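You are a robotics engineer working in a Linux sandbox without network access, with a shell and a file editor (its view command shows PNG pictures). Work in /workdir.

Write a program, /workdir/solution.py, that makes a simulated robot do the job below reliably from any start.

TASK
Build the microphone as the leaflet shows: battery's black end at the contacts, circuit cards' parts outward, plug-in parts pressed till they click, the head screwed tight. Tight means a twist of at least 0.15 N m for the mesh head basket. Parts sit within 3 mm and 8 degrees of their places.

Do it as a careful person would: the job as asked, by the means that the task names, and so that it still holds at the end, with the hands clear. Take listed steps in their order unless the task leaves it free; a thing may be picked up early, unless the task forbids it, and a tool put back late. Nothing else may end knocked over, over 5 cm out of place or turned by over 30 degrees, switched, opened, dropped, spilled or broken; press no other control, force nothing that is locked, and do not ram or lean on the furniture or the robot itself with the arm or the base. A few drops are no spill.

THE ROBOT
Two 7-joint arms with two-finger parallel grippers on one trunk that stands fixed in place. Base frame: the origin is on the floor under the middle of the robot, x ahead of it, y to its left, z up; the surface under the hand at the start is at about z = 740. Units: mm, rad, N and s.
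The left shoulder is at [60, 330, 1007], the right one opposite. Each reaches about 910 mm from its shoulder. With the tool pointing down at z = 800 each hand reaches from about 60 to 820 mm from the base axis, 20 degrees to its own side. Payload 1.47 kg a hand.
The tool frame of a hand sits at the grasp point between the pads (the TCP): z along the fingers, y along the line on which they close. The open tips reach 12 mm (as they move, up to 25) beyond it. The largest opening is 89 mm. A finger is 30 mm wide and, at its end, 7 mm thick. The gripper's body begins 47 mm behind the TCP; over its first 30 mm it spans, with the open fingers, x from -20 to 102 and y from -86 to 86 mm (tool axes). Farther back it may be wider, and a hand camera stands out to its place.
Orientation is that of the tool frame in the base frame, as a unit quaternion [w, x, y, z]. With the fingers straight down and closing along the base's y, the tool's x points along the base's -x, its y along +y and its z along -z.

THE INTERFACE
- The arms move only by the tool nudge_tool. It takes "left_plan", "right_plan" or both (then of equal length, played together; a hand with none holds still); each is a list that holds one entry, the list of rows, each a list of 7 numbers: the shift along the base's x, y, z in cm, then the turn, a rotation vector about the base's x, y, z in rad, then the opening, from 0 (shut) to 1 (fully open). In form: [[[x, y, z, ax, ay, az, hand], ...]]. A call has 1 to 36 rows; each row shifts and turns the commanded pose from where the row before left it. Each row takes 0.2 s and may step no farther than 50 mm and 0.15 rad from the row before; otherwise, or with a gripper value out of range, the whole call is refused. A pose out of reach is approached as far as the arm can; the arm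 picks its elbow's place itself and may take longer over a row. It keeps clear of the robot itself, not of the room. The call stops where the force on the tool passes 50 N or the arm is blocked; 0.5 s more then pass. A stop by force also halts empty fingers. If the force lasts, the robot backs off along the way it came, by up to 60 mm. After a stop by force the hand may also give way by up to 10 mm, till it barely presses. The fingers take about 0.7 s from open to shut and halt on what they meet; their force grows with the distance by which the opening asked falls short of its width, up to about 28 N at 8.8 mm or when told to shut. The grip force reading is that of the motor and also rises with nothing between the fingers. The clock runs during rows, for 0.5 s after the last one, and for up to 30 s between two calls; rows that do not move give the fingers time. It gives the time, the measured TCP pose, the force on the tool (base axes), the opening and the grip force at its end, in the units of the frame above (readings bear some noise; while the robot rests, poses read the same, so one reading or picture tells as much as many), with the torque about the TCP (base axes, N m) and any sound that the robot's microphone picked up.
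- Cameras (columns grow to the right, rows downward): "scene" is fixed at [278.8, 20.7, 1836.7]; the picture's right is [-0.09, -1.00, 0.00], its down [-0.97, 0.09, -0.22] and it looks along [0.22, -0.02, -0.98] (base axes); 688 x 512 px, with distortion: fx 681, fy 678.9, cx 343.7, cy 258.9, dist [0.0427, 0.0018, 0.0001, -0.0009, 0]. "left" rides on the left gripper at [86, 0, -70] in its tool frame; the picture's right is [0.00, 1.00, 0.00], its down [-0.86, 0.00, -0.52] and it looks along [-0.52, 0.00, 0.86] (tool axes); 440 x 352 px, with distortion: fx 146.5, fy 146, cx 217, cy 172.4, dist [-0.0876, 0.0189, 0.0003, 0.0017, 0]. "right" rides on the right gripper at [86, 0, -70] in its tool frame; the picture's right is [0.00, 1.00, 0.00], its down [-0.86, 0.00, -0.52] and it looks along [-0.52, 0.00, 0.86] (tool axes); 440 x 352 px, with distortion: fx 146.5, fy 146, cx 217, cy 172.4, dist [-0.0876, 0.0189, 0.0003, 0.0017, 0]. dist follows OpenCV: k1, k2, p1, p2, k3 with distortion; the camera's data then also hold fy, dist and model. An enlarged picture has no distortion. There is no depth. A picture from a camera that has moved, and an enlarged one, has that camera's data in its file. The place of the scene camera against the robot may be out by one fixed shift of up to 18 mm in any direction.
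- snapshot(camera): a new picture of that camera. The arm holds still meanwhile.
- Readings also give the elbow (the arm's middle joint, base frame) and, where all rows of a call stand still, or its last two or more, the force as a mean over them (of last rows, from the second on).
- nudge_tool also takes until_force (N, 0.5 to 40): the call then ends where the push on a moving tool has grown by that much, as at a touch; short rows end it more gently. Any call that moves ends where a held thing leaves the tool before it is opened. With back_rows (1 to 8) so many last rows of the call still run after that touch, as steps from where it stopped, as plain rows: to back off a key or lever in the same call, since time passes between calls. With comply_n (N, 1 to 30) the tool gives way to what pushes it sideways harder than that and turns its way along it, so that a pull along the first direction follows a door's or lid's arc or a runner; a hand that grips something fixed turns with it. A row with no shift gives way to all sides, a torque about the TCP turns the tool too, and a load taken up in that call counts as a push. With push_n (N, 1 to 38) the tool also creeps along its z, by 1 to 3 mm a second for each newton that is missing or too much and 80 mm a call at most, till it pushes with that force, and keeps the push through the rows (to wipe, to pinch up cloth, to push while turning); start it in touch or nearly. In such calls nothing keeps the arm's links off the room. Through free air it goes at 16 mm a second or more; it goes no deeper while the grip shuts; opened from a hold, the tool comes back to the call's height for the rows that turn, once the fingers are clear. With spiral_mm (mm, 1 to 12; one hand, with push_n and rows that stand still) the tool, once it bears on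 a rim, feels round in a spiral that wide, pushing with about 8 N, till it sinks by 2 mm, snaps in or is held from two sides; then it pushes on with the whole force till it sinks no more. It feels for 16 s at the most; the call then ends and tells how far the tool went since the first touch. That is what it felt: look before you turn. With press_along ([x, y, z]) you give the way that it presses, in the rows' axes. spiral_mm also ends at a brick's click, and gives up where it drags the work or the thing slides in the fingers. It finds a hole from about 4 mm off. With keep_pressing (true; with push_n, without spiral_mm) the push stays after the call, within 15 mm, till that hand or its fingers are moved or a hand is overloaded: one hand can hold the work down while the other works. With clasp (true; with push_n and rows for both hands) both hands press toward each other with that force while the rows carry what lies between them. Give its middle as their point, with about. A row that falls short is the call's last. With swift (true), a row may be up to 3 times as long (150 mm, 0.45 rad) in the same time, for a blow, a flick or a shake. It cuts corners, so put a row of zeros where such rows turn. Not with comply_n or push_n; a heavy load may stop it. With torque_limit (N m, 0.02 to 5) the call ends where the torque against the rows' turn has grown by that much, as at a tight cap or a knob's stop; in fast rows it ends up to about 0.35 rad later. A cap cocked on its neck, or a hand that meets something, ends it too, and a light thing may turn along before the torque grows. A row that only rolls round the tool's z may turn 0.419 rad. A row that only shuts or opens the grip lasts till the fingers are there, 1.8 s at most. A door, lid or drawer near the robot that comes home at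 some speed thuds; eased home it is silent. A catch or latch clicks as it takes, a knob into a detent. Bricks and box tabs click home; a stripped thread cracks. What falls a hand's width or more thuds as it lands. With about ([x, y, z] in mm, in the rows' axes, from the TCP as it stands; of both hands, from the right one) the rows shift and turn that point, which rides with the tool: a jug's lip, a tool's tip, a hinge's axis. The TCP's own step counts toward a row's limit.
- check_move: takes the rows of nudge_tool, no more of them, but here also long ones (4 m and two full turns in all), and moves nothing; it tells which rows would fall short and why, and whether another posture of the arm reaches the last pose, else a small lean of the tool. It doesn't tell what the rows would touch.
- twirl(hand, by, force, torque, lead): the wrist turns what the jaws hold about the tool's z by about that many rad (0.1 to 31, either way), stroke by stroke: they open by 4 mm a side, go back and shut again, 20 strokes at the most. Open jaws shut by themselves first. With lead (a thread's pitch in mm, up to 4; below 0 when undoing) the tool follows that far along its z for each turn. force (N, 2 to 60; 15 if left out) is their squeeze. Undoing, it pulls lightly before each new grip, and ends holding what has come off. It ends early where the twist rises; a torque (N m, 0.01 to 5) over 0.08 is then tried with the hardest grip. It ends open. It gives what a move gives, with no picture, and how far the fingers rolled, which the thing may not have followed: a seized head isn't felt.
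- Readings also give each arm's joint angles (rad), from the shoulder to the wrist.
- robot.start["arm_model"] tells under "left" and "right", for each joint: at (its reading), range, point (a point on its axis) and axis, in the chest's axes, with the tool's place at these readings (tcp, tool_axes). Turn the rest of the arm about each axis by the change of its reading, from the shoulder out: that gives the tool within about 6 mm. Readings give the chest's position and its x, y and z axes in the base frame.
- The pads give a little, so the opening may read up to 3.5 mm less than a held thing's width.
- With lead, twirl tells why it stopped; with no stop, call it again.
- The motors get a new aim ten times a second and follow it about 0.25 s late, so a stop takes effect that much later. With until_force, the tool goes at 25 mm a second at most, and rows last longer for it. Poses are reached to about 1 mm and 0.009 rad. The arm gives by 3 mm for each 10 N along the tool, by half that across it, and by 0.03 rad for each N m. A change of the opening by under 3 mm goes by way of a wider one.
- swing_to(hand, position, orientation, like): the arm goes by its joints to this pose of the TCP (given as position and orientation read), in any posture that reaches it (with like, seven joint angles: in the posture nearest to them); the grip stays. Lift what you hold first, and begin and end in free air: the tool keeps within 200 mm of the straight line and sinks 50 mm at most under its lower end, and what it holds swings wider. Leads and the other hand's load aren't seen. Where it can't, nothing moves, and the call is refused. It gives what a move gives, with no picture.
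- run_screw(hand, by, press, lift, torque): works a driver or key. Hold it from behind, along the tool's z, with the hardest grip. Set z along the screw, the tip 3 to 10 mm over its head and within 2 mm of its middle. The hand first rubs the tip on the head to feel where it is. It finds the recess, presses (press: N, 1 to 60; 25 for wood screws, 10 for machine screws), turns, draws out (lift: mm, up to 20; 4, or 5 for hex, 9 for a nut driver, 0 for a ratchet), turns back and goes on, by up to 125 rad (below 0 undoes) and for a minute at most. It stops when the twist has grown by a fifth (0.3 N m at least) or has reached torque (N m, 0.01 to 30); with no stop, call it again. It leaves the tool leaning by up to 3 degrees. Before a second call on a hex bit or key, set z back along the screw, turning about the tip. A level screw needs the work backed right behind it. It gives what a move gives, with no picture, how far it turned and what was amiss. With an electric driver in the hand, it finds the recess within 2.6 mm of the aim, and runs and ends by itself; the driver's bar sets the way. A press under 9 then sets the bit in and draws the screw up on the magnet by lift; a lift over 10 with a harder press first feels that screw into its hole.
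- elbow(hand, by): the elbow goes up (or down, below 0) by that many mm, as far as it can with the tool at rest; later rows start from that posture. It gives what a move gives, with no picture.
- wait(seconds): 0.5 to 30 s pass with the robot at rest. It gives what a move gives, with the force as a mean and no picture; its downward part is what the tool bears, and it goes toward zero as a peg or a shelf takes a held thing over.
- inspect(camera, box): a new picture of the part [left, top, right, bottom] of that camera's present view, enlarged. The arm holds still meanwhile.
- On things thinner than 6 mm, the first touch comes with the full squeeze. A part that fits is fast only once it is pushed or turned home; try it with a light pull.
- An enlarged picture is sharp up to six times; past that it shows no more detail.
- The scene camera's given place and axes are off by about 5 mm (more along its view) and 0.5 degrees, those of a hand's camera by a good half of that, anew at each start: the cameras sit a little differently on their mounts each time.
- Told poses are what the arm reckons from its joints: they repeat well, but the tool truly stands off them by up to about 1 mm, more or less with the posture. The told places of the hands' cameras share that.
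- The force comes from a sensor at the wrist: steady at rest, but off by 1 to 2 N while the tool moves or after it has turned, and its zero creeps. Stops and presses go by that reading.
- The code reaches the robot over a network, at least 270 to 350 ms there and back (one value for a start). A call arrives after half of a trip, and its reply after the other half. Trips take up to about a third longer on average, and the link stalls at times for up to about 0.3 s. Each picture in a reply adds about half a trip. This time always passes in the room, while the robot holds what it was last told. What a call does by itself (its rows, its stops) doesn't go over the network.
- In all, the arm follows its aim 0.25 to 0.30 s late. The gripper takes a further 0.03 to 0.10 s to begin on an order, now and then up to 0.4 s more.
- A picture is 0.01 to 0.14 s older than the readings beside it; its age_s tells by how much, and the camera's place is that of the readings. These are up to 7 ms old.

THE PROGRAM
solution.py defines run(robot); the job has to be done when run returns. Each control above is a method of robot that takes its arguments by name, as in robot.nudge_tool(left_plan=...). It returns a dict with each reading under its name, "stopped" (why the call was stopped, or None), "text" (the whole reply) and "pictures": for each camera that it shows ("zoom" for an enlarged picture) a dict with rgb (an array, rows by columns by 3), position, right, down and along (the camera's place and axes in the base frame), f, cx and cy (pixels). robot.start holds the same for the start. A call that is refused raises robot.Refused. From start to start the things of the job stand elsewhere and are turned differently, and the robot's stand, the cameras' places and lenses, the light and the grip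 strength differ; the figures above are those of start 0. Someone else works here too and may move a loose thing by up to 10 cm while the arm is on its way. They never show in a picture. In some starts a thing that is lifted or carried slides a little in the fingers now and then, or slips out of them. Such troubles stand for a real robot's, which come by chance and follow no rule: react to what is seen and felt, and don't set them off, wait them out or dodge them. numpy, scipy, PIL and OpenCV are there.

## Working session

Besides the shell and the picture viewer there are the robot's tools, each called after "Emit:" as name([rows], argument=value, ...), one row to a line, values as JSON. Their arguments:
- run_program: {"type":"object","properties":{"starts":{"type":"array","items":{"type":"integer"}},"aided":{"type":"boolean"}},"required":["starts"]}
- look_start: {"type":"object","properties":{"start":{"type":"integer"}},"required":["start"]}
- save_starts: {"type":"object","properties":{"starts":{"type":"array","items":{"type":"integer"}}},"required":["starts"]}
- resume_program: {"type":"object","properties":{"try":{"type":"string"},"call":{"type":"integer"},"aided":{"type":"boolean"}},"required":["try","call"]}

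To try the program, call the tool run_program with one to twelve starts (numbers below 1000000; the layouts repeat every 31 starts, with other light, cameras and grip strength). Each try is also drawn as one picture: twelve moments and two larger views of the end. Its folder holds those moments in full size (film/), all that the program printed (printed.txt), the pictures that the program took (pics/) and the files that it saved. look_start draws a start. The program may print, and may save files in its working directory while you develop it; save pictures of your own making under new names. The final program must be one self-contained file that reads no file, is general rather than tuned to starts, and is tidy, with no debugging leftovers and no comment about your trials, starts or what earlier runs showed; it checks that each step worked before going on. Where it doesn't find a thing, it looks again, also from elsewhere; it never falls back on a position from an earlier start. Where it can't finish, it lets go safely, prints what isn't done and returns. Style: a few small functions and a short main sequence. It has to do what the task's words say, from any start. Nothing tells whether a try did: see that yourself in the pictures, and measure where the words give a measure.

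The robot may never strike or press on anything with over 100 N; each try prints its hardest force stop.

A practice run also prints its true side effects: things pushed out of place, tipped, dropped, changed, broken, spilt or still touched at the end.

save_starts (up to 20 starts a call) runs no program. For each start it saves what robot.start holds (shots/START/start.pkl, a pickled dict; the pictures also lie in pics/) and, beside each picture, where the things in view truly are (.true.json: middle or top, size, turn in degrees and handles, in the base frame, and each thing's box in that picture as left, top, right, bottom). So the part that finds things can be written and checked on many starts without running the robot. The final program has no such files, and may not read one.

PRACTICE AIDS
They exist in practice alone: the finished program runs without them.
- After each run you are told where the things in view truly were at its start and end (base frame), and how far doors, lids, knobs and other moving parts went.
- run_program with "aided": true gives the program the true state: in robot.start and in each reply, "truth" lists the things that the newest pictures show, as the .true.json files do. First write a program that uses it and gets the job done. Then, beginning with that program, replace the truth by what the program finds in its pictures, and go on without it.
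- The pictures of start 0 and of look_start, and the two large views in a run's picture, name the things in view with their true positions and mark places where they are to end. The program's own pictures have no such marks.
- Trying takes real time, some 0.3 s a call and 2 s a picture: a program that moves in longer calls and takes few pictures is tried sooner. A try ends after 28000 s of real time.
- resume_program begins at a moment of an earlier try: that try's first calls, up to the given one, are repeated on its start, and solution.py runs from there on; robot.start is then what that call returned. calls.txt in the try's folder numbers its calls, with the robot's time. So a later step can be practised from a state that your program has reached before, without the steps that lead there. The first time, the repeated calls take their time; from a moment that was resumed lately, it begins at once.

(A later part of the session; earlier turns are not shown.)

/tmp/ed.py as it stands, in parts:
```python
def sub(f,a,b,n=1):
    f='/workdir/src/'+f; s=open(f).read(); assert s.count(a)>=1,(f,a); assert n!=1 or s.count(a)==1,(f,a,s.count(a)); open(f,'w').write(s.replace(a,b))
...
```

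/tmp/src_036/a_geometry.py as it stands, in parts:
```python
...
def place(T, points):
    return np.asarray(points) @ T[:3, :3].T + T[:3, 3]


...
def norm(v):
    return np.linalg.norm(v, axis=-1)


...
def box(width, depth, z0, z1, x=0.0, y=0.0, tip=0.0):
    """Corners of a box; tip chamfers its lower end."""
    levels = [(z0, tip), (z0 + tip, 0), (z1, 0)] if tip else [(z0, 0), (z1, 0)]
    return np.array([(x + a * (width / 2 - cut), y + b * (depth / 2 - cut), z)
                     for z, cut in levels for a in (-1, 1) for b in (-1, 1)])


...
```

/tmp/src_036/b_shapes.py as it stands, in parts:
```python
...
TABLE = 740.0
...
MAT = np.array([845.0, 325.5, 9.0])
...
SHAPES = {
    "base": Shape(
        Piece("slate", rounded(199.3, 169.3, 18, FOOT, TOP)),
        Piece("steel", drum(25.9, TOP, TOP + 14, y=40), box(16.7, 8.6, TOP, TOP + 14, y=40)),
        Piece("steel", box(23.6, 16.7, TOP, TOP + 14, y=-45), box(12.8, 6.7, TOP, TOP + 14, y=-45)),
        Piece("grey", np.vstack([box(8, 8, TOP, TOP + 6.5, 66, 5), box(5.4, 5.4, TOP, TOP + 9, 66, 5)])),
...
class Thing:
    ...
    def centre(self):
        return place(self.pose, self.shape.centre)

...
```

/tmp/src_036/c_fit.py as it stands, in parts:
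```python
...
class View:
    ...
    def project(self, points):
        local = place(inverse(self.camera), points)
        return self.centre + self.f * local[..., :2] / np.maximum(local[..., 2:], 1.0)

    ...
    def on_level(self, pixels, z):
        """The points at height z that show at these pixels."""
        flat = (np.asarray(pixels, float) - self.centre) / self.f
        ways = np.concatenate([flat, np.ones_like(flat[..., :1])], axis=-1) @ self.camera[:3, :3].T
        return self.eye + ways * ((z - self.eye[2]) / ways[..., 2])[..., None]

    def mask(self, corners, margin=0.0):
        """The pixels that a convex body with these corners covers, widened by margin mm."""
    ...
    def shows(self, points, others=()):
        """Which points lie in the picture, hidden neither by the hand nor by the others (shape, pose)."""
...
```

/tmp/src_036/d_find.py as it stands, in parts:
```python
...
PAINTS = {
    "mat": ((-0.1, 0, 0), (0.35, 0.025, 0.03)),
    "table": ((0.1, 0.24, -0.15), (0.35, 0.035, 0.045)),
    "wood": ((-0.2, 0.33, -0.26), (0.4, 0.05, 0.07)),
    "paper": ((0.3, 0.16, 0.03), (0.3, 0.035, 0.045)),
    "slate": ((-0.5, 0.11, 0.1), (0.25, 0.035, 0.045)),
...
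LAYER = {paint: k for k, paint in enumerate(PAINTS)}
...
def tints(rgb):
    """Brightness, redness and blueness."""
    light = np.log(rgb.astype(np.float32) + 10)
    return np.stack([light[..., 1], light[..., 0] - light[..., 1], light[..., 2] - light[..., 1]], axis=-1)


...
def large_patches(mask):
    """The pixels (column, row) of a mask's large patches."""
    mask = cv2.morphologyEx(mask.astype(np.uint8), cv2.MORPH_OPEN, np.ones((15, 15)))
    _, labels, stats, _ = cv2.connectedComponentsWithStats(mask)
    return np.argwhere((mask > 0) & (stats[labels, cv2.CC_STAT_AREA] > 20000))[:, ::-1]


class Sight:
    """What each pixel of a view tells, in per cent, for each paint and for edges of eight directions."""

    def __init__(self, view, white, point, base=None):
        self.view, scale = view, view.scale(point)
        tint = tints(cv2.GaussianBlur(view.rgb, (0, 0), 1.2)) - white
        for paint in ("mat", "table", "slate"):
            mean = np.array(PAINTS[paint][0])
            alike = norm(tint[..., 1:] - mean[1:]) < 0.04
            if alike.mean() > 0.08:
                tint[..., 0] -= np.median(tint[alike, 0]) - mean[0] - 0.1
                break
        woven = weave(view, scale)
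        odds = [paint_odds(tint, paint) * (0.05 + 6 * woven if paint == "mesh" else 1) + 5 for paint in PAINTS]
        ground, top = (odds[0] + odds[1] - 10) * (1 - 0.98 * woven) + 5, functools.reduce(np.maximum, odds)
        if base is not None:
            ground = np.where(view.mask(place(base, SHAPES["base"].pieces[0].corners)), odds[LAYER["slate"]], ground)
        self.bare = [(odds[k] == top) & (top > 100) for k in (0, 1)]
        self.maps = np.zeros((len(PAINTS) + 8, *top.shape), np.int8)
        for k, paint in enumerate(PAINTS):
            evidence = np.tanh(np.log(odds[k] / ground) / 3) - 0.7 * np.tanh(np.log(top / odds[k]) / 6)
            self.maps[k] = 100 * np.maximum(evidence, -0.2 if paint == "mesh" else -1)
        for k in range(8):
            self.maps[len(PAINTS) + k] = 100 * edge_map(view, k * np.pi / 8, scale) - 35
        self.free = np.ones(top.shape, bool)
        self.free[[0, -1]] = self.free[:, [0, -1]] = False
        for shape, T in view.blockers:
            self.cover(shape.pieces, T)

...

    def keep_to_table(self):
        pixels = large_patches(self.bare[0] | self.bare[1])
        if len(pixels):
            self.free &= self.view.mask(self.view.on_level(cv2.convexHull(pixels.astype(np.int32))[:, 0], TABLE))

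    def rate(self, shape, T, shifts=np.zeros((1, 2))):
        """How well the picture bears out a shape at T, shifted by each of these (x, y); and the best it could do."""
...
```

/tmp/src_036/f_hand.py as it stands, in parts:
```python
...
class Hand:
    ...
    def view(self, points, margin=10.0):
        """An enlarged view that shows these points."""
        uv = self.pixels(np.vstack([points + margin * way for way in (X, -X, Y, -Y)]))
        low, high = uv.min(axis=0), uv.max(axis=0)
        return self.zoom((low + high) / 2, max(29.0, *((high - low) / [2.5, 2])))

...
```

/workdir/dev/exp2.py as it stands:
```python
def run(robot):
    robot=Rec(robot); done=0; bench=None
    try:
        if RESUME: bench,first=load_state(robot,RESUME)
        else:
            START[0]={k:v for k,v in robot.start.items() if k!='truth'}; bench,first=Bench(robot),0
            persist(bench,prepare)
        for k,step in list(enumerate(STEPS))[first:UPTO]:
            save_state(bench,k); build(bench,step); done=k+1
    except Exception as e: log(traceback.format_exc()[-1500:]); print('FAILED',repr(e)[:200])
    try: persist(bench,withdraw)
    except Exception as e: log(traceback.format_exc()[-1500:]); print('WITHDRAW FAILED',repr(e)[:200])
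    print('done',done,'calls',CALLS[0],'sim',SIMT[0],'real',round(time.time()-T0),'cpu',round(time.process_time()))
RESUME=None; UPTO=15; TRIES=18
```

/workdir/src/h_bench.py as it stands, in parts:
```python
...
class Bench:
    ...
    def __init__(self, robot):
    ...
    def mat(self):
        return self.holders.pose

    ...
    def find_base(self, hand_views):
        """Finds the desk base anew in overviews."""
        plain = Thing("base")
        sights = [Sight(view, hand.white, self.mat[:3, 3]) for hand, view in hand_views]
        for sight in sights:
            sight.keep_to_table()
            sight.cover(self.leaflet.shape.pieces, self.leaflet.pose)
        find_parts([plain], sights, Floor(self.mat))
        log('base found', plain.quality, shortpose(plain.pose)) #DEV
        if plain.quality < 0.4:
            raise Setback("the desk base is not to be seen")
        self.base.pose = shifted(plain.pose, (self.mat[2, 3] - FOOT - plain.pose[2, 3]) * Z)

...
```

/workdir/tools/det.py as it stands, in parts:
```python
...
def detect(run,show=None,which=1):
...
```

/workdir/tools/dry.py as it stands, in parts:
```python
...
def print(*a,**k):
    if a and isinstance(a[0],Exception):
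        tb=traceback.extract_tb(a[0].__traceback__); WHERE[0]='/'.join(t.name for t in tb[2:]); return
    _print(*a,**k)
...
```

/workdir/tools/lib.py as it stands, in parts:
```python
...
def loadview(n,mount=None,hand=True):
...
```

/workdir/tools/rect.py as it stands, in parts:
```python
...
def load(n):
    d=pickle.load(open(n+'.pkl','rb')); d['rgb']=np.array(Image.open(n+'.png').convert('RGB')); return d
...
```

```bash
cd /workdir && export OMP_NUM_THREADS=1 OPENBLAS_NUM_THREADS=1 && cat > /tmp/e2.py <<'EOF'
exec(open('/tmp/ed.py').read())
sub('d_find.py','''    def keep_to_table(self):
        pixels = large_patches(self.bare[0] | self.bare[1])
        if len(pixels):
            self.free &= self.view.mask(self.view.on_level(cv2.convexHull(pixels.astype(np.int32))[:, 0], TABLE))
''','''    def keep_to_table(self, mat):
        """Strikes out what lies beyond both the mat's surroundings and the table, as far as it shows."""
        bare = self.view.on_level(large_patches(self.bare[0] | self.bare[1])[::7], TABLE)
        self.free &= self.view.mask(np.vstack([bare, place(mat, box(MAT[0] + 30, MAT[1] + 90, -MAT[2], 0))]))
''')
sub('h_bench.py','sight.keep_to_table()','sight.keep_to_table(self.mat)',2)
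EOF
python3 /tmp/e2.py; grep -n "def on_level" -A8 src/c_fit.py; grep -n keep_to_table src/*; cat tools/det.py | head -30
```

```text
37:    def on_level(self, pixels, z):
38-        """The points at height z that show at these pixels."""
39-        flat = (np.asarray(pixels, float) - self.centre) / self.f
40-        ways = np.concatenate([flat, np.ones_like(flat[..., :1])], axis=-1) @ self.camera[:3, :3].T
41-        return self.eye + ways * ((z - self.eye[2]) / ways[..., 2])[..., None]
42-
43-    def mask(self, corners, margin=0.0):
44-        """The pixels that a convex body with these corners covers, widened by margin mm."""
45-        canvas = np.zeros(self.rgb.shape[:2], np.uint8)
src/d_find.py:113:    def keep_to_table(self, mat):
src/h_bench.py:85:            sight.keep_to_table(self.mat)
src/h_bench.py:164:            sight.keep_to_table(self.mat)
exec(open('/workdir/tools/surv.py').read())
os.chdir('/tmp'); exec(open('/workdir/dev/rec.py').read()); os.chdir('/workdir')
def log(*a): print(*a,flush=True)
def dumpview(*a,**k): pass
class FakeRobot:
    Refused=RuntimeError
    def __init__(s,n): s.start=pickle.load(open(f'/workdir/shots/{n}/start.pkl','rb'))
def alltruth(n):
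    th={}
    for c in ['scene','left','right']:
        for t in json.load(open(f'/workdir/shots/{n}/pics/000_{c}.true.json'))['things']: th[(t['name'],tuple(t['centre']))]=t
    TRUTH.clear()
    for t in th.values(): TRUTH.setdefault(t['name'],[]).append(t)
def detect(run,show=None,which=1):
    t0=time.time(); n=int(run.split('start')[1])%31; b=Bench(FakeRobot(n%20)); alltruth(n) if n<20 else TRUTH.clear()
    name=lambda h:(sorted(glob.glob(f'{run}/over_{h}_*.pkl'),key=lambda f:int(f.split('_')[-1][:-4])) or [f'{run}/{h}.pkl']*2)[which][:-4]
    hv=[(h,loadview(name(h.name))) for h in b.hands]
    for h,v in hv: h.white=mat_tint(v)
    S=[Sight(v,h.white,np.array([600,0,749])) for h,v in hv]
    b.set_mat(find_mat(S)); b.leaflet.pose=find_leaflet(S,b.mat)
    L=log; globals()['log']=lambda *a:L(n,*a,'%.0fs'%(time.time()-t0)) if a[0]=='survey' else 0
    b.find_base(hv); b.read_overviews(hv); globals()['log']=L
    if show:
        items=b.others()+[(SHAPES['mat'],b.mat)]
        ims=[overlay(v,items,1,gamma=.7) for h,v in hv]; cv2.imwrite(show,cv2.resize(np.hstack(ims)[...,::-1],None,fx=.7,fy=.7,interpolation=cv2.INTER_AREA))
    return b,hv
if __name__=='__main__':
    for a in sys.argv[1:]: detect('runs/'+a,f'view/d{a}.png')
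```

```bash
cd /workdir && export OMP_NUM_THREADS=1 OPENBLAS_NUM_THREADS=1 && cat > /tmp/t30.py <<'EOF'
__name__='x'
exec(open('/workdir/tools/det.py').read())
b,hv=detect('runs/036_start30',None,1)
for p in b.loose: print(p.kind, None if p.pose is None else p.centre.round())
EOF
python3 /tmp/t30.py; for s in 25 26 27 28 29; do echo == $s; grep -h "SETBACK\|relay \|hand over \[.[0-9]\|put away\|lead " runs/036_start$s/log.txt | grep -v "relay spot" | cut -c1-120; done; grep "refit base" runs/036_start29/log.txt | cut -c1-150
```

```text
30 survey battery 0.59 rubber ring 0.69 mute cap 0.82 gain knob 0.60 battery cover 0.79 frame 0.64 tube 0.60 deck 0.57 saddle 0.79 capsule 0.37 basket 0.21 79s
battery [503. 207. 758.]
rubber ring [ 441. -131.  747.]
mute cap [ 566. -336.  758.]
gain knob [788. -52. 758.]
battery cover [449. -32. 757.]
frame [691. 400. 806.]
card [732. 251. 780.]
card [732. 326. 780.]
tube [849. 154. 759.]
deck [605. 404. 759.]
saddle [760. 285. 762.]
capsule [541. 386. 753.]
brass ring [ 634. -194.  765.]
basket [ 442. -216.  772.]
pop filter [ 694. -329.  850.]
== 25
== 26
[516 941s 1427r] SETBACK the fingers did not close on the capsule
[520 946s 1435r] SETBACK the capsule is not where it was seen
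== 27
[415 761s 1124r] SETBACK the deck is not where it was seen
== 28
[99 169s 347r] SETBACK the fingers did not close on the battery
[105 189s 364r] SETBACK the battery is not where it was seen
== 29
[108 189s 323r] refit base [0.72 0.77] [ 0.01  0.26 -0.77  0.12 -0.19 -0.13] [-0.44 -0.31  0.04] (592.2,0.8,747.9) yaw -115.1 z(-0.001,-0.003,1.00)
[144 259s 403r] refit base [0.69 0.86] [-0.87 -0.31  0.12 -0.06 -0.03 -0.41] [ 0.19 -0.39 -0.02] (591.9,0.1,747.9) yaw -115.3 z(-0.002,-0.004,1.00)
[179 322s 485r] refit base [0.68 0.69] [ 0.42 -0.38 -0.29  0.06 -0.06  0.15] [ 0.24 -0.38  0.07] (592.1,0.2,747.8) yaw -115.2 z(-0.002,-0.003,1.00)
[220 406s 596r] refit base [0.51 0.64] [-0.79 -0.06  1.28 -0.11  0.29 -0.15] [ 0.24  0.48 -0.1 ] (591.5,0.6,749.0) yaw -115.4 z(0.003,-0.001,1.00)
[257 474s 678r] refit base [0.68 0.74] [ 1.17  0.27 -1.47  0.13 -0.29  0.35] [-0.3   0.02 -0.12] (592.4,0.9,747.4) yaw -115.0 z(-0.002,-0.003,1.00)
[295 549s 808r] refit base [0.55 0.64] [ 0.59 -0.3   1.73  0.22  0.02 -0.04] [-0.16 -0.26  0.41] (592.8,0.4,749.5) yaw -115.1 z(-0.001,-0.007,1.00)
[333 625s 941r] refit base [0.7  0.71] [-0.38  0.97 -0.92 -0.13  0.05  0.05] [-0.3   0.17 -0.17] (592.1,1.5,748.4) yaw -114.9 z(0.000,-0.005,1.00)
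[369 697s 1043r] refit base [0.68 0.65] [ 0.19  0.85 -0.98 -0.04 -0.17 -0.05] [-0.15 -0.11  0.1 ] (592.5,1.8,747.7) yaw -114.9 z(-0.002,-0.004,1.00)
[408 777s 1163r] refit base [0.65 0.65] [ 0.32  0.36 -0.11  0.14  0.   -0.04] [-0.32 -0.02 -0.69] (592.3,1.7,747.2) yaw -115.0 z(0.001,-0.005,1.00)
[451 881s 1325r] refit base [0.57 0.62] [-0.98 -0.88  0.58 -0.08  0.28  0.02] [-0.08 -0.04 -0.44] (591.5,0.6,747.9) yaw -115.0 z(0.006,-0.003,1.00)
[488 945s 1426r] refit base [0.67 0.84] [ 1.33  1.01 -0.32  0.05 -0.3  -0.03] [-0.2  -0.19  0.54] (592.7,1.4,748.1) yaw -115.0 z(0.001,-0.004,1.00)
[525 1024s 1531r] refit base [0.54 0.79] [-0.35 -0.61  1.73 -0.09 -0.02  0.54] [0.1  0.43 0.17] (592.4,1.2,750.0) yaw -114.5 z(0.000,-0.003,1.00)
[584 1147s 1692r] refit base [0.56 0.66] [-0.15 -0.01 -1.75 -0.03  0.01 -0.92] [0.05 0.11 0.03] (592.3,1.3,748.3) yaw -115.4 z(0.001,-0.002,1.00)
[621 1221s 1776r] refit base [0.83 0.33] [ 1.08  2.06  0.    0.    0.01 -0.36] [ 0.45 -0.71  0.24] (593.4,2.5,748.9) yaw -115.7 z(0.002,-0.003,1.00)
[714 1448s 2057r] refit base [0.58 0.55] [ 0.11  0.18  0.06  0.04  0.06 -0.05] [-0.1   0.29  0.11] (592.8,-0.6,748.8) yaw -116.9 z(0.003,-0.006,1.00)
```

```bash
cd /workdir && export OMP_NUM_THREADS=1 OPENBLAS_NUM_THREADS=1 && python3 tools/refind.py 036_start30 basket 123 187 237 287 337 379 | cut -c1-200
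```

```text
123 survey basket 0.59 (605.9,401.9,728.5) yaw 0.3 z(-0.017,0.058,1.00) [] 10s
187 survey basket 0.39 (483.7,-252.2,754.4) yaw 2.0 z(-0.002,-0.009,1.00) [] 10s
237 survey basket 0.44 (485.4,-255.2,754.4) yaw 1.6 z(0.009,0.038,1.00) [] 10s
287 survey basket 0.17 (595.8,386.3,733.1) yaw 0.3 z(0.067,0.115,0.99) [] 10s
337 survey basket 0.20 (482.0,-249.6,748.9) yaw -1.2 z(0.013,0.009,1.00) [] 10s
379 survey basket 0.35 (483.5,-252.2,749.1) yaw 0.2 z(0.004,-0.013,1.00) [] 10s
```

View /workdir/view/a.png

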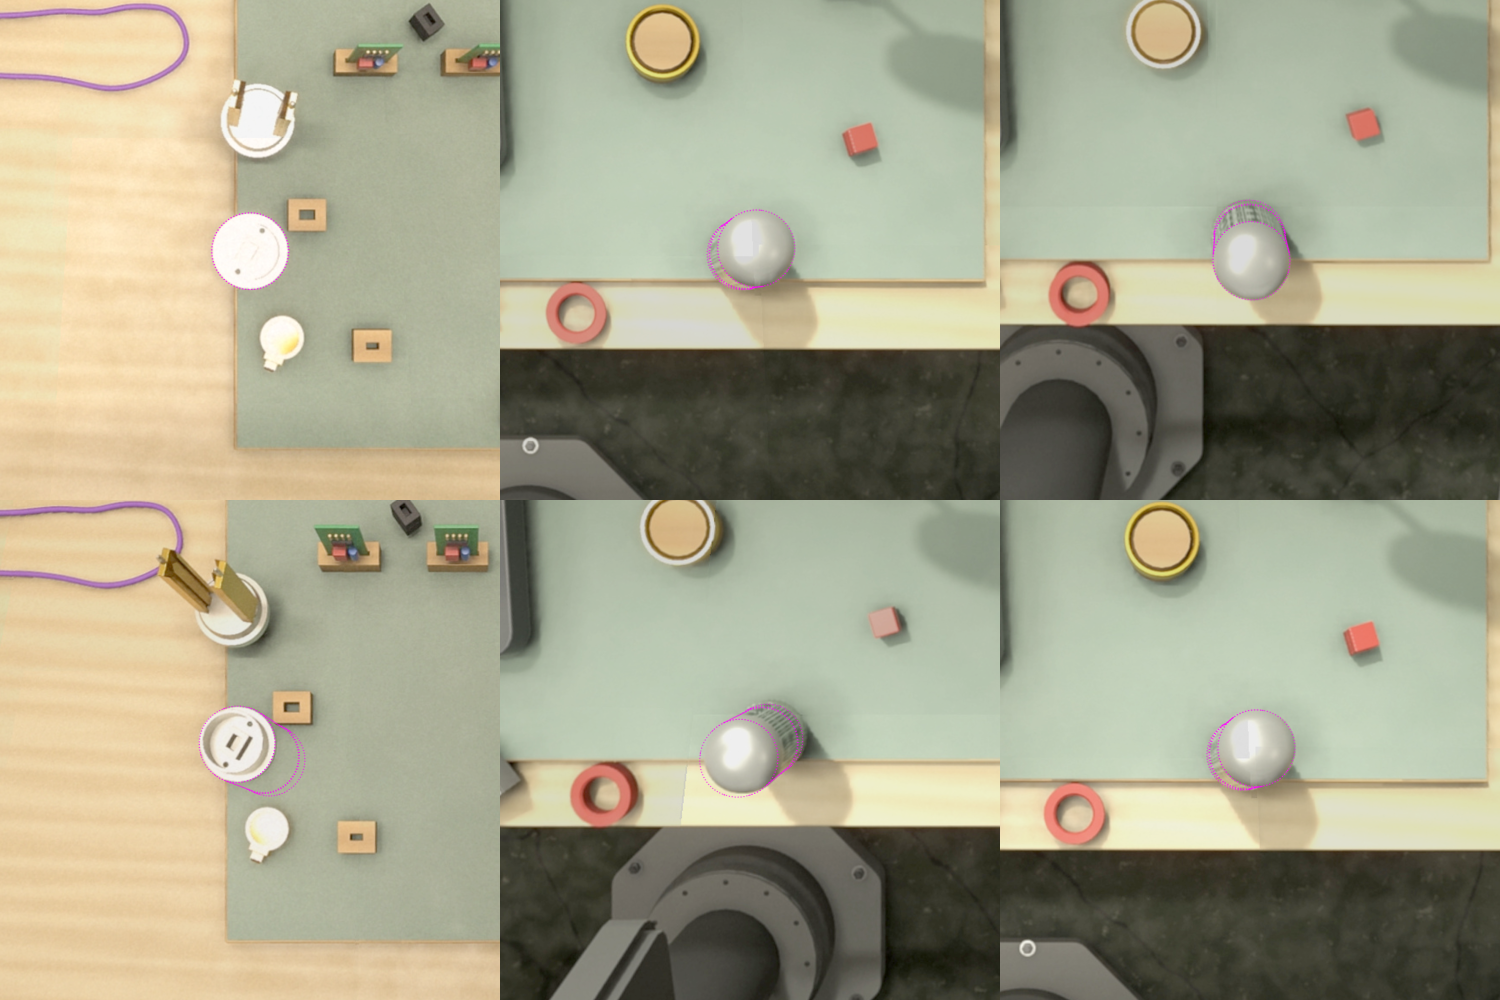

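```bash
cd /workdir && export OMP_NUM_THREADS=1 OPENBLAS_NUM_THREADS=1 && cat > tools/sat.py <<'EOF'
__name__='x'
import sys; args=sys.argv[1:]; sys.argv=['x']
exec(open('/workdir/tools/det.py').read())
ims=[]
for run in sorted(glob.glob('runs/03[03456]_start*')):
    if not os.path.exists(run+'/state_0.pkl'): continue
    st=pickle.load(open(run+'/state_0.pkl','rb')); out=[]
    for name,e in zip(('left','right'),st['hands']):
        fs=sorted(glob.glob(f'{run}/over_{name}_*.pkl'),key=lambda f:int(f.split('_')[-1][:-4]))
        v=loadview(fs[1][:-4]); ys=(-400,-60) if name=='left' else (60,400)
        P=place(st['holders'],np.array([(x,y,-9) for x in np.arange(*ys,5.) for y in (-185,-190,200,210)]))
        uv=v.project(P).astype(int); ok=np.all((uv>0)&(uv<v.rgb.shape[1::-1]),axis=1); px=v.rgb[uv[ok,1],uv[ok,0]]
        if len(px)==0: continue
        q=np.percentile(px,75,axis=0).astype(int); out.append('%s %s mat %s sat %.2f'%(name[0],q,(np.exp(e['white'][0]+np.array([e['white'][1],0,e['white'][2]]))-10).astype(int),(px[:,0]>250).mean()))
    print(run[5:],*out)
EOF
python3 tools/sat.py
```

```text
033_start31 l [171 154 120] mat [102 118 105] sat 0.00 r [164 156 122] mat [79 98 89] sat 0.00
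033_start35 l [250 225 184] mat [142 161 154] sat 0.24 r [176 162 136] mat [102 118 113] sat 0.00
033_start36 l [212 186 150] mat [125 143 132] sat 0.00 r [187 167 132] mat [103 118 107] sat 0.00
033_start42 l [196 169 123] mat [112 125 106] sat 0.00 r [185 156 112] mat [101 111  94] sat 0.00
033_start52 l [191 164 124] mat [105 118 104] sat 0.00 r [168 145 112] mat [87 98 87] sat 0.00
033_start55 l [195 173 133] mat [125 143 128] sat 0.00 r [134 123  97] mat [80 96 88] sat 0.00
034_start34 l [170 154 120] mat [ 98 115 103] sat 0.00 r [186 176 144] mat [ 95 113 105] sat 0.00
034_start35 l [249 225 184] mat [142 161 154] sat 0.24 r [176 161 136] mat [102 118 113] sat 0.00
034_start36 l [215 189 151] mat [125 143 132] sat 0.01 r [187 166 132] mat [103 118 107] sat 0.00
034_start43 l [196 161 105] mat [110 117  89] sat 0.00 r [153 138 100] mat [85 99 82] sat 0.00
034_start44 l [199 176 133] mat [139 157 137] sat 0.00 r [181 159 118] mat [ 97 108  92] sat 0.00
034_start48 l [166 147 115] mat [ 90 103  94] sat 0.00 r [182 173 147] mat [ 82 101 102] sat 0.00
035_start32 l [165 147 115] mat [108 125 113] sat 0.00 r [184 166 126] mat [ 96 111 100] sat 0.00
035_start37 l [184 155 115] mat [101 111  95] sat 0.00 r [195 169 124] mat [85 94 79] sat 0.00
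035_start39 l [173 149 110] mat [ 92 101  87] sat 0.00 r [179 153 114] mat [85 92 79] sat 0.00
035_start41 l [147 126  91] mat [ 95 105  88] sat 0.00 r [170 152 117] mat [73 84 72] sat 0.00
035_start45 l [162 143 110] mat [ 98 112  98] sat 0.00 r [179 161 123] mat [103 120 106] sat 0.00
036_start25 l [206 175 128] mat [127 140 118] sat 0.00 r [206 178 130] mat [118 129 109] sat 0.00
036_start26 l [213 194 150] mat [112 132 114] sat 0.00 r [172 150 113] mat [ 95 107  91] sat 0.00
036_start27 l [172 151 111] mat [103 115  95] sat 0.00 r [168 153 114] mat [73 86 73] sat 0.00
036_start28 l [197 172 130] mat [104 118 103] sat 0.00 r [174 154 115] mat [84 96 83] sat 0.00
036_start29 l [200 175 136] mat [116 132 118] sat 0.00 r [197 178 143] mat [ 99 115 108] sat 0.00
036_start30 l [213 177 126] mat [127 133 106] sat 0.00 r [205 204 157] mat [134 149 122] sat 0.00
```

```bash
cd /workdir && export OMP_NUM_THREADS=1 OPENBLAS_NUM_THREADS=1 && cat > /tmp/t31.py <<'EOF'
__name__='x'
exec(open('/workdir/tools/det.py').read())
ims=[]
for run,name,k in (('036_start30','right',1),('036_start30','right',3),('033_start35','left',1),('036_start28','left',1),('034_start48','right',1),('036_start25','right',1)):
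    run='runs/'+run; st=pickle.load(open(run+'/state_0.pkl','rb')); e=st['hands'][name=='right']
    fs=sorted(glob.glob(f'{run}/over_{name}_*.pkl'),key=lambda f:int(f.split('_')[-1][:-4])); v=loadview(fs[min(k,len(fs)-1)][:-4])
    s=Sight(v,e['white'],st['holders'][:3,3],st['base'])
    m=np.repeat((s.maps[LAYER['steel']].astype(int)+100).astype(np.uint8)[...,None],3,2)
    ims.append(np.vstack([cv2.resize(x,(400,360),interpolation=cv2.INTER_AREA) for x in (v.rgb,m)]))
cv2.imwrite('view/a.png',np.vstack([np.hstack(ims[:3]),np.hstack(ims[3:])])[...,::-1])
EOF
python3 /tmp/t31.py
```

```text
(no output)
```

View /workdir/view/a.png

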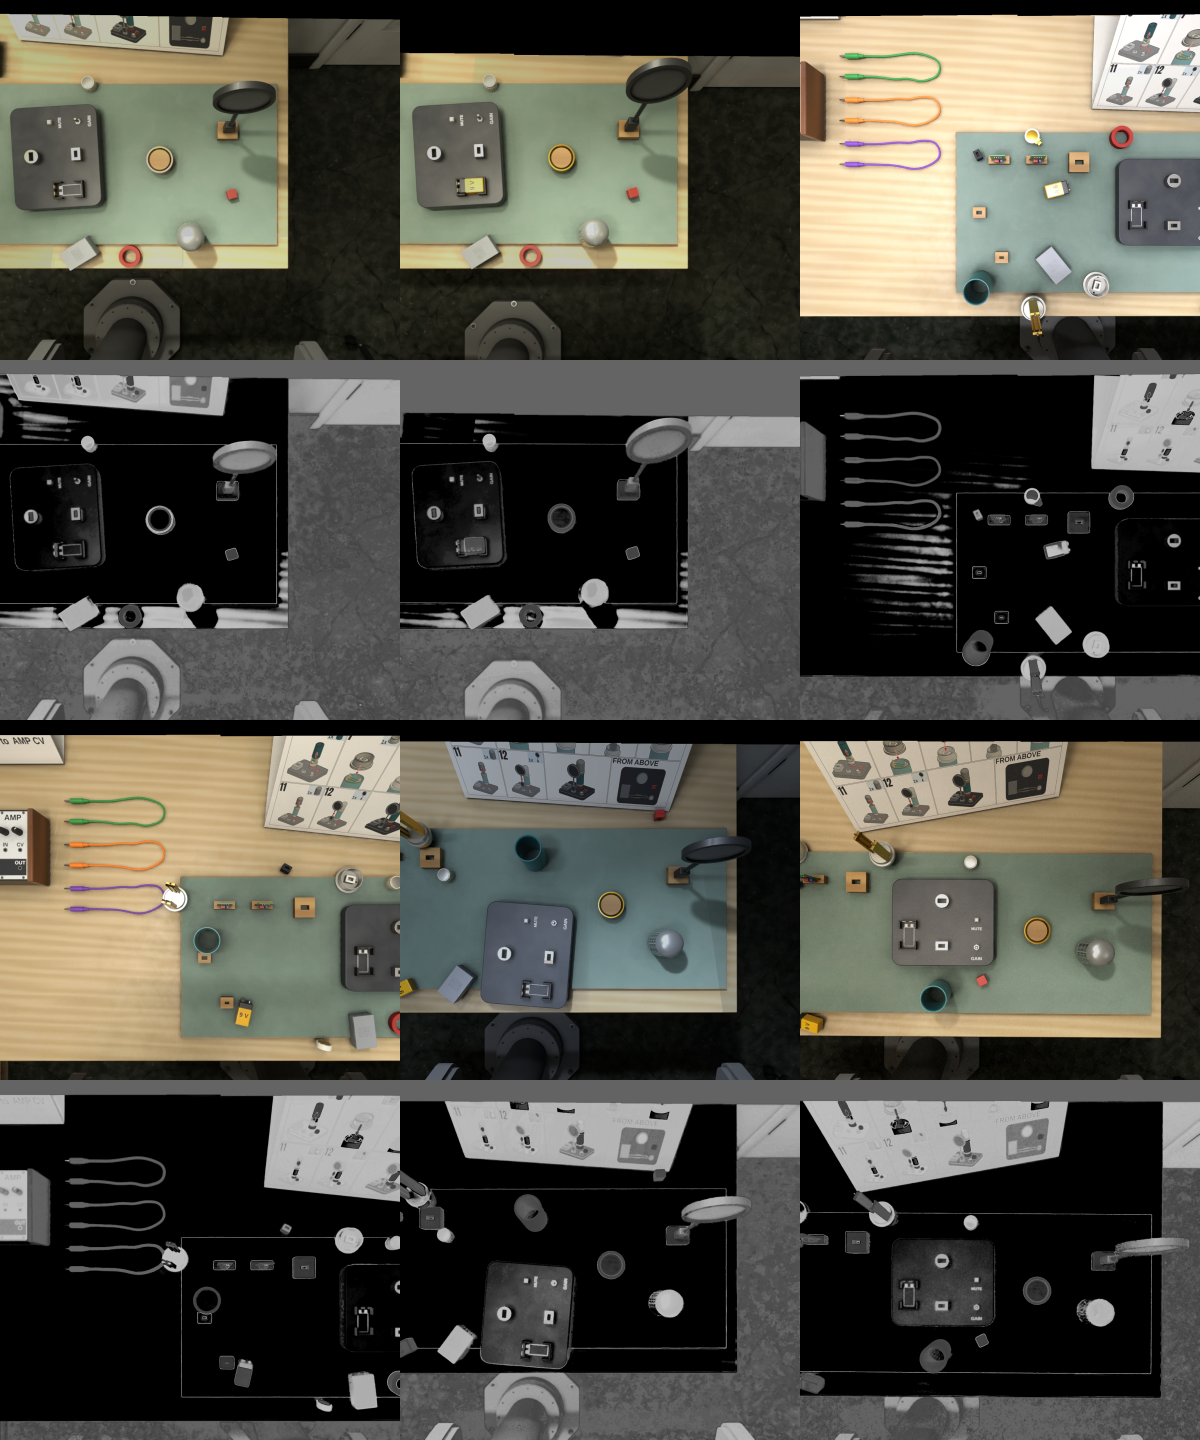

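```bash
cd /workdir && export OMP_NUM_THREADS=1 OPENBLAS_NUM_THREADS=1 && cat > /tmp/t32.py <<'EOF'
__name__='x'
exec(open('/workdir/tools/det.py').read())
for run,name,k,reg in (('036_start30','right',1,(170,400,-195,-175)),('033_start35','left',1,(-560,-440,-120,60))):
    run='runs/'+run; st=pickle.load(open(run+'/state_0.pkl','rb')); e=st['hands'][name=='right']
    fs=sorted(glob.glob(f'{run}/over_{name}_*.pkl'),key=lambda f:int(f.split('_')[-1][:-4])); v=loadview(fs[min(k,len(fs)-1)][:-4])
    s=Sight(v,e['white'],st['holders'][:3,3],st['base'])
    tint=tints(cv2.GaussianBlur(v.rgb,(0,0),1.2))-e['white']; alike=norm(tint[...,1:])<0.04; tint[...,0]-=np.median(tint[alike,0])
    P=place(st['holders'],np.array([(x,y,-9) for x in np.arange(*reg[:2],2.) for y in np.arange(*reg[2:],2.)])); uv=v.project(P).astype(int)
    t=tint[uv[:,1],uv[:,0]]; m=s.maps[LAYER['steel']][uv[:,1],uv[:,0]]>0
    print(np.percentile(t[m],[5,25,50,75,95],axis=0).round(2).T)
    # steel things
    for P in ([485,-255,815],[788,-52,767],[450,-33,765]) if name=='right' else ():
        u,w=v.project(np.array([P],float))[0].astype(int); print('  ',np.percentile(tint[w-12:w+12,u-12:u+12].reshape(-1,3),[10,50,90],axis=0).round(2).T.ravel())
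EOF
python3 /tmp/t32.py
```

```text
[[ 0.3   0.32  0.34  0.35  0.35]
 [ 0.09  0.1   0.1   0.1   0.12]
 [-0.14 -0.09 -0.05 -0.01  0.04]]
   [0.19 0.27 0.35 0.1  0.1  0.11 0.08 0.15 0.18]
   [0.04 0.17 0.29 0.1  0.14 0.14 0.01 0.02 0.08]
   [0.19 0.22 0.25 0.09 0.1  0.1  0.1  0.11 0.11]
[[ 0.38  0.38  0.39  0.39  0.4 ]
 [ 0.13  0.14  0.14  0.15  0.15]
 [-0.12 -0.12 -0.11 -0.11 -0.1 ]]
```

```bash
cd /workdir && export OMP_NUM_THREADS=1 OPENBLAS_NUM_THREADS=1 && cat > /tmp/e3.py <<'EOF'
exec(open('/tmp/ed.py').read())
sub('d_find.py','''    "wood": ((-0.2''','''    "bleached table": ((0.4, 0.12, -0.1), (0.25, 0.035, 0.035)),
    "wood": ((-0.2''')
sub('d_find.py','''(odds[0] + odds[1] - 10) * (1''','''(sum(odds[:3]) - 15) * (1''')
EOF
python3 /tmp/e3.py; cat > /tmp/t33.py <<'EOF'
__name__='x'
exec(open('/workdir/tools/det.py').read())
keep=PAINTS['bleached table']
import collections; D=collections.defaultdict(list)
for run in sorted(glob.glob('runs/03[46]_start*')):
    st=pickle.load(open(run+'/state_0.pkl','rb'))
    if run.endswith('30'): continue
    for name,e in zip(('left','right'),st['hands']):
        fs=sorted(glob.glob(f'{run}/over_{name}_*.pkl'),key=lambda f:int(f.split('_')[-1][:-4])); v=loadview(fs[1][:-4]); S=[]
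        for p in (((9,9,9),(1,1,1)),keep):
            PAINTS['bleached table']=p; S.append(Sight(v,e['white'],st['holders'][:3,3],st['base']))
        for t in st['loose']:
            kind,T=(t[0],t[1]) if isinstance(t,(tuple,list)) else (t['kind'],t['pose'])
            if T is None: continue
            (a,m),(b,_)=[s.rate(SHAPES[kind],T) for s in S]
            if a[0]/(m+1)>0.2: D[kind].append(b[0]/a[0])
for k,x in D.items(): print(k,len(x),np.round([min(x),np.median(x)],2))
EOF
time python3 /tmp/t33.py; python3 /tmp/t30.py | grep "survey\|basket"
```

```text
battery 14 [0.59 1.  ]
rubber ring 17 [1. 1.]
battery cover 15 [1. 1.]
frame 12 [0.95 0.99]
card 21 [0.97 1.  ]
tube 13 [0.98 1.  ]
deck 13 [0.99 1.  ]
saddle 13 [1. 1.]
capsule 14 [0.83 0.96]
basket 12 [0.99 1.  ]
mute cap 12 [1. 1.]
gain knob 14 [0.94 0.99]
brass ring 11 [0.96 1.  ]
pop filter 11 [1. 1.]
30 survey battery 0.58 rubber ring 0.69 mute cap 0.82 gain knob 0.57 battery cover 0.79 frame 0.64 tube 0.60 deck 0.57 saddle 0.79 capsule 0.34 basket 0.47 81s
basket [ 485. -253.  793.]
real	1m23.997s
user	1m21.628s
sys	0m2.381s
```

```bash
cd /workdir && export OMP_NUM_THREADS=1 OPENBLAS_NUM_THREADS=1 && grep -n "class Floor" -A16 src/*.py | cut -d- -f3- | head -24; grep -n "Sight(" src/*.py tools/reexam.py tools/reseat.py; grep -n '"mat"' src/*.py
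```

```text
src/b_shapes.py:107:class Floor:
    """What things rest on: the table and the mat and, if its pose is given, the desk base and the holders."""

    def __init__(self, mat, base=None):
        self.mat, self.slabs = mat, [(mat, MAT + 2 * MAT_RIM)]
        blocks = [(mat, piece) for piece in SHAPES["holders"].pieces] + [(base, SHAPES["base"].pieces[0])]
        for T, piece in blocks if base is not None else ():
            size = np.ptp(piece.corners, axis=0)
            self.slabs.append((T @ pose(piece.centre + size[2] / 2 * Z), size))

    def height(self, points, margin=0.0):
        """The height under these points, with all slabs widened by margin."""
        z = self.mat[2, 3] - MAT[2]
        for T, size in self.slabs:
            x, y, above = np.moveaxis(place(inverse(T), points), -1, 0)
            z = np.where((np.abs(x) < size[0] / 2 + margin) & (np.abs(y) < size[1] / 2 + margin), points[..., 2] - above, z)
        return z
src/h_bench.py:75:        sights = [Sight(view, hand.white, point, self.base.pose) for hand, view in hand_views]
src/h_bench.py:83:        sights = [Sight(view, hand.white, self.mat[:3, 3]) for hand, view in hand_views]
src/h_bench.py:102:                sights = [Sight(view, hand.white, view.eye * [1, 1, 0] + TABLE * Z) for hand, view in hand_views]
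src/b_shapes.py:75:    "mat": Shape(Piece("mat", box(*MAT[:2], -1, 0))),
src/b_shapes.py:85:MAT_WITH_HOLDERS = Shape(*SHAPES["mat"].pieces, *SHAPES["holders"].pieces)
src/d_find.py:7:    "mat": ((-0.1, 0, 0), (0.35, 0.025, 0.03)),
src/d_find.py:86:        for paint in ("mat", "table", "slate"):
```

```bash
cd /workdir && export OMP_NUM_THREADS=1 OPENBLAS_NUM_THREADS=1 && cat > /tmp/e4.py <<'EOF'
exec(open('/tmp/ed.py').read())
sub('d_find.py','def __init__(self, view, white, point, base=None):','def __init__(self, view, white, point, mat=None, base=None):')
sub('d_find.py','''        ground, top = (sum''','''        if mat is not None:
            odds[LAYER["bleached table"]][view.mask(place(mat, SHAPES["mat"].corners))] = 5
        ground, top = (sum''')
sub('h_bench.py','Sight(view, hand.white, point, self.base.pose)','Sight(view, hand.white, point, self.mat, self.base.pose)')
sub('h_bench.py','Sight(view, hand.white, self.mat[:3, 3])','Sight(view, hand.white, self.mat[:3, 3], self.mat)')
EOF
python3 /tmp/e4.py; sed -n 80,108p src/d_find.py; sed -i "s/st\['holders'\]\[:3,3\],st\['base'\]/st['holders'][:3,3],st['holders'],st['base']/; s/runs\/03\[46\]_start\*/runs\/034_start3*/" /tmp/t33.py; python3 /tmp/t33.py | head -12; python3 /tmp/t30.py | grep "survey\|basket"
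```

```text
class Sight:
    """What each pixel of a view tells, in per cent, for each paint and for edges of eight directions."""

    def __init__(self, view, white, point, mat=None, base=None):
        self.view, scale = view, view.scale(point)
        tint = tints(cv2.GaussianBlur(view.rgb, (0, 0), 1.2)) - white
        for paint in ("mat", "table", "slate"):
            mean = np.array(PAINTS[paint][0])
            alike = norm(tint[..., 1:] - mean[1:]) < 0.04
            if alike.mean() > 0.08:
                tint[..., 0] -= np.median(tint[alike, 0]) - mean[0] - 0.1
                break
        woven = weave(view, scale)
        odds = [paint_odds(tint, paint) * (0.05 + 6 * woven if paint == "mesh" else 1) + 5 for paint in PAINTS]
        if mat is not None:
            odds[LAYER["bleached table"]][view.mask(place(mat, SHAPES["mat"].corners))] = 5
        ground, top = (sum(odds[:3]) - 15) * (1 - 0.98 * woven) + 5, functools.reduce(np.maximum, odds)
        if base is not None:
            ground = np.where(view.mask(place(base, SHAPES["base"].pieces[0].corners)), odds[LAYER["slate"]], ground)
        self.bare = [(odds[k] == top) & (top > 100) for k in (0, 1)]
        self.maps = np.zeros((len(PAINTS) + 8, *top.shape), np.int8)
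        for k, paint in enumerate(PAINTS):
            evidence = np.tanh(np.log(odds[k] / ground) / 3) - 0.7 * np.tanh(np.log(top / odds[k]) / 6)
            self.maps[k] = 100 * np.maximum(evidence, -0.2 if paint == "mesh" else -1)
        for k in range(8):
            self.maps[len(PAINTS) + k] = 100 * edge_map(view, k * np.pi / 8, scale) - 35
        self.free = np.ones(top.shape, bool)
        self.free[[0, -1]] = self.free[:, [0, -1]] = False
        for shape, T in view.blockers:
battery 3 [1. 1.]
rubber ring 6 [1. 1.]
battery cover 3 [1. 1.]
frame 3 [0.99 1.  ]
card 6 [1. 1.]
tube 4 [0.98 1.  ]
deck 4 [0.99 0.99]
saddle 4 [1. 1.]
capsule 4 [1. 1.]
basket 4 [1. 1.]
mute cap 3 [1. 1.]
gain knob 3 [0.97 0.99]
30 survey battery 0.59 rubber ring 0.69 mute cap 0.82 gain knob 0.59 battery cover 0.79 frame 0.64 tube 0.60 deck 0.57 saddle 0.79 capsule 0.37 basket 0.47 79s
basket [ 485. -253.  793.]
```

```bash
cd /workdir && cat > /tmp/e5.py <<'EOF'
exec(open('/tmp/ed.py').read())
sub('d_find.py','(top > 100) for k in (0, 1)]','(top > 100) for k in range(3)]')
sub('d_find.py','large_patches(self.bare[0] | self.bare[1])[::7]','large_patches(np.any(self.bare, axis=0))[::7]')
EOF
python3 /tmp/e5.py; export OMP_NUM_THREADS=1 OPENBLAS_NUM_THREADS=1; ./build.sh dev/exp2.py; cp -r src /tmp/src_037; python3 tools/refind.py 036_start30 "rubber ring" 123 | cut -c1-200
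```

```text
123 survey rubber ring 0.65 (441.8,-130.3,740.4) yaw 0.5 z(0.003,-0.001,1.00) [] 9s
```

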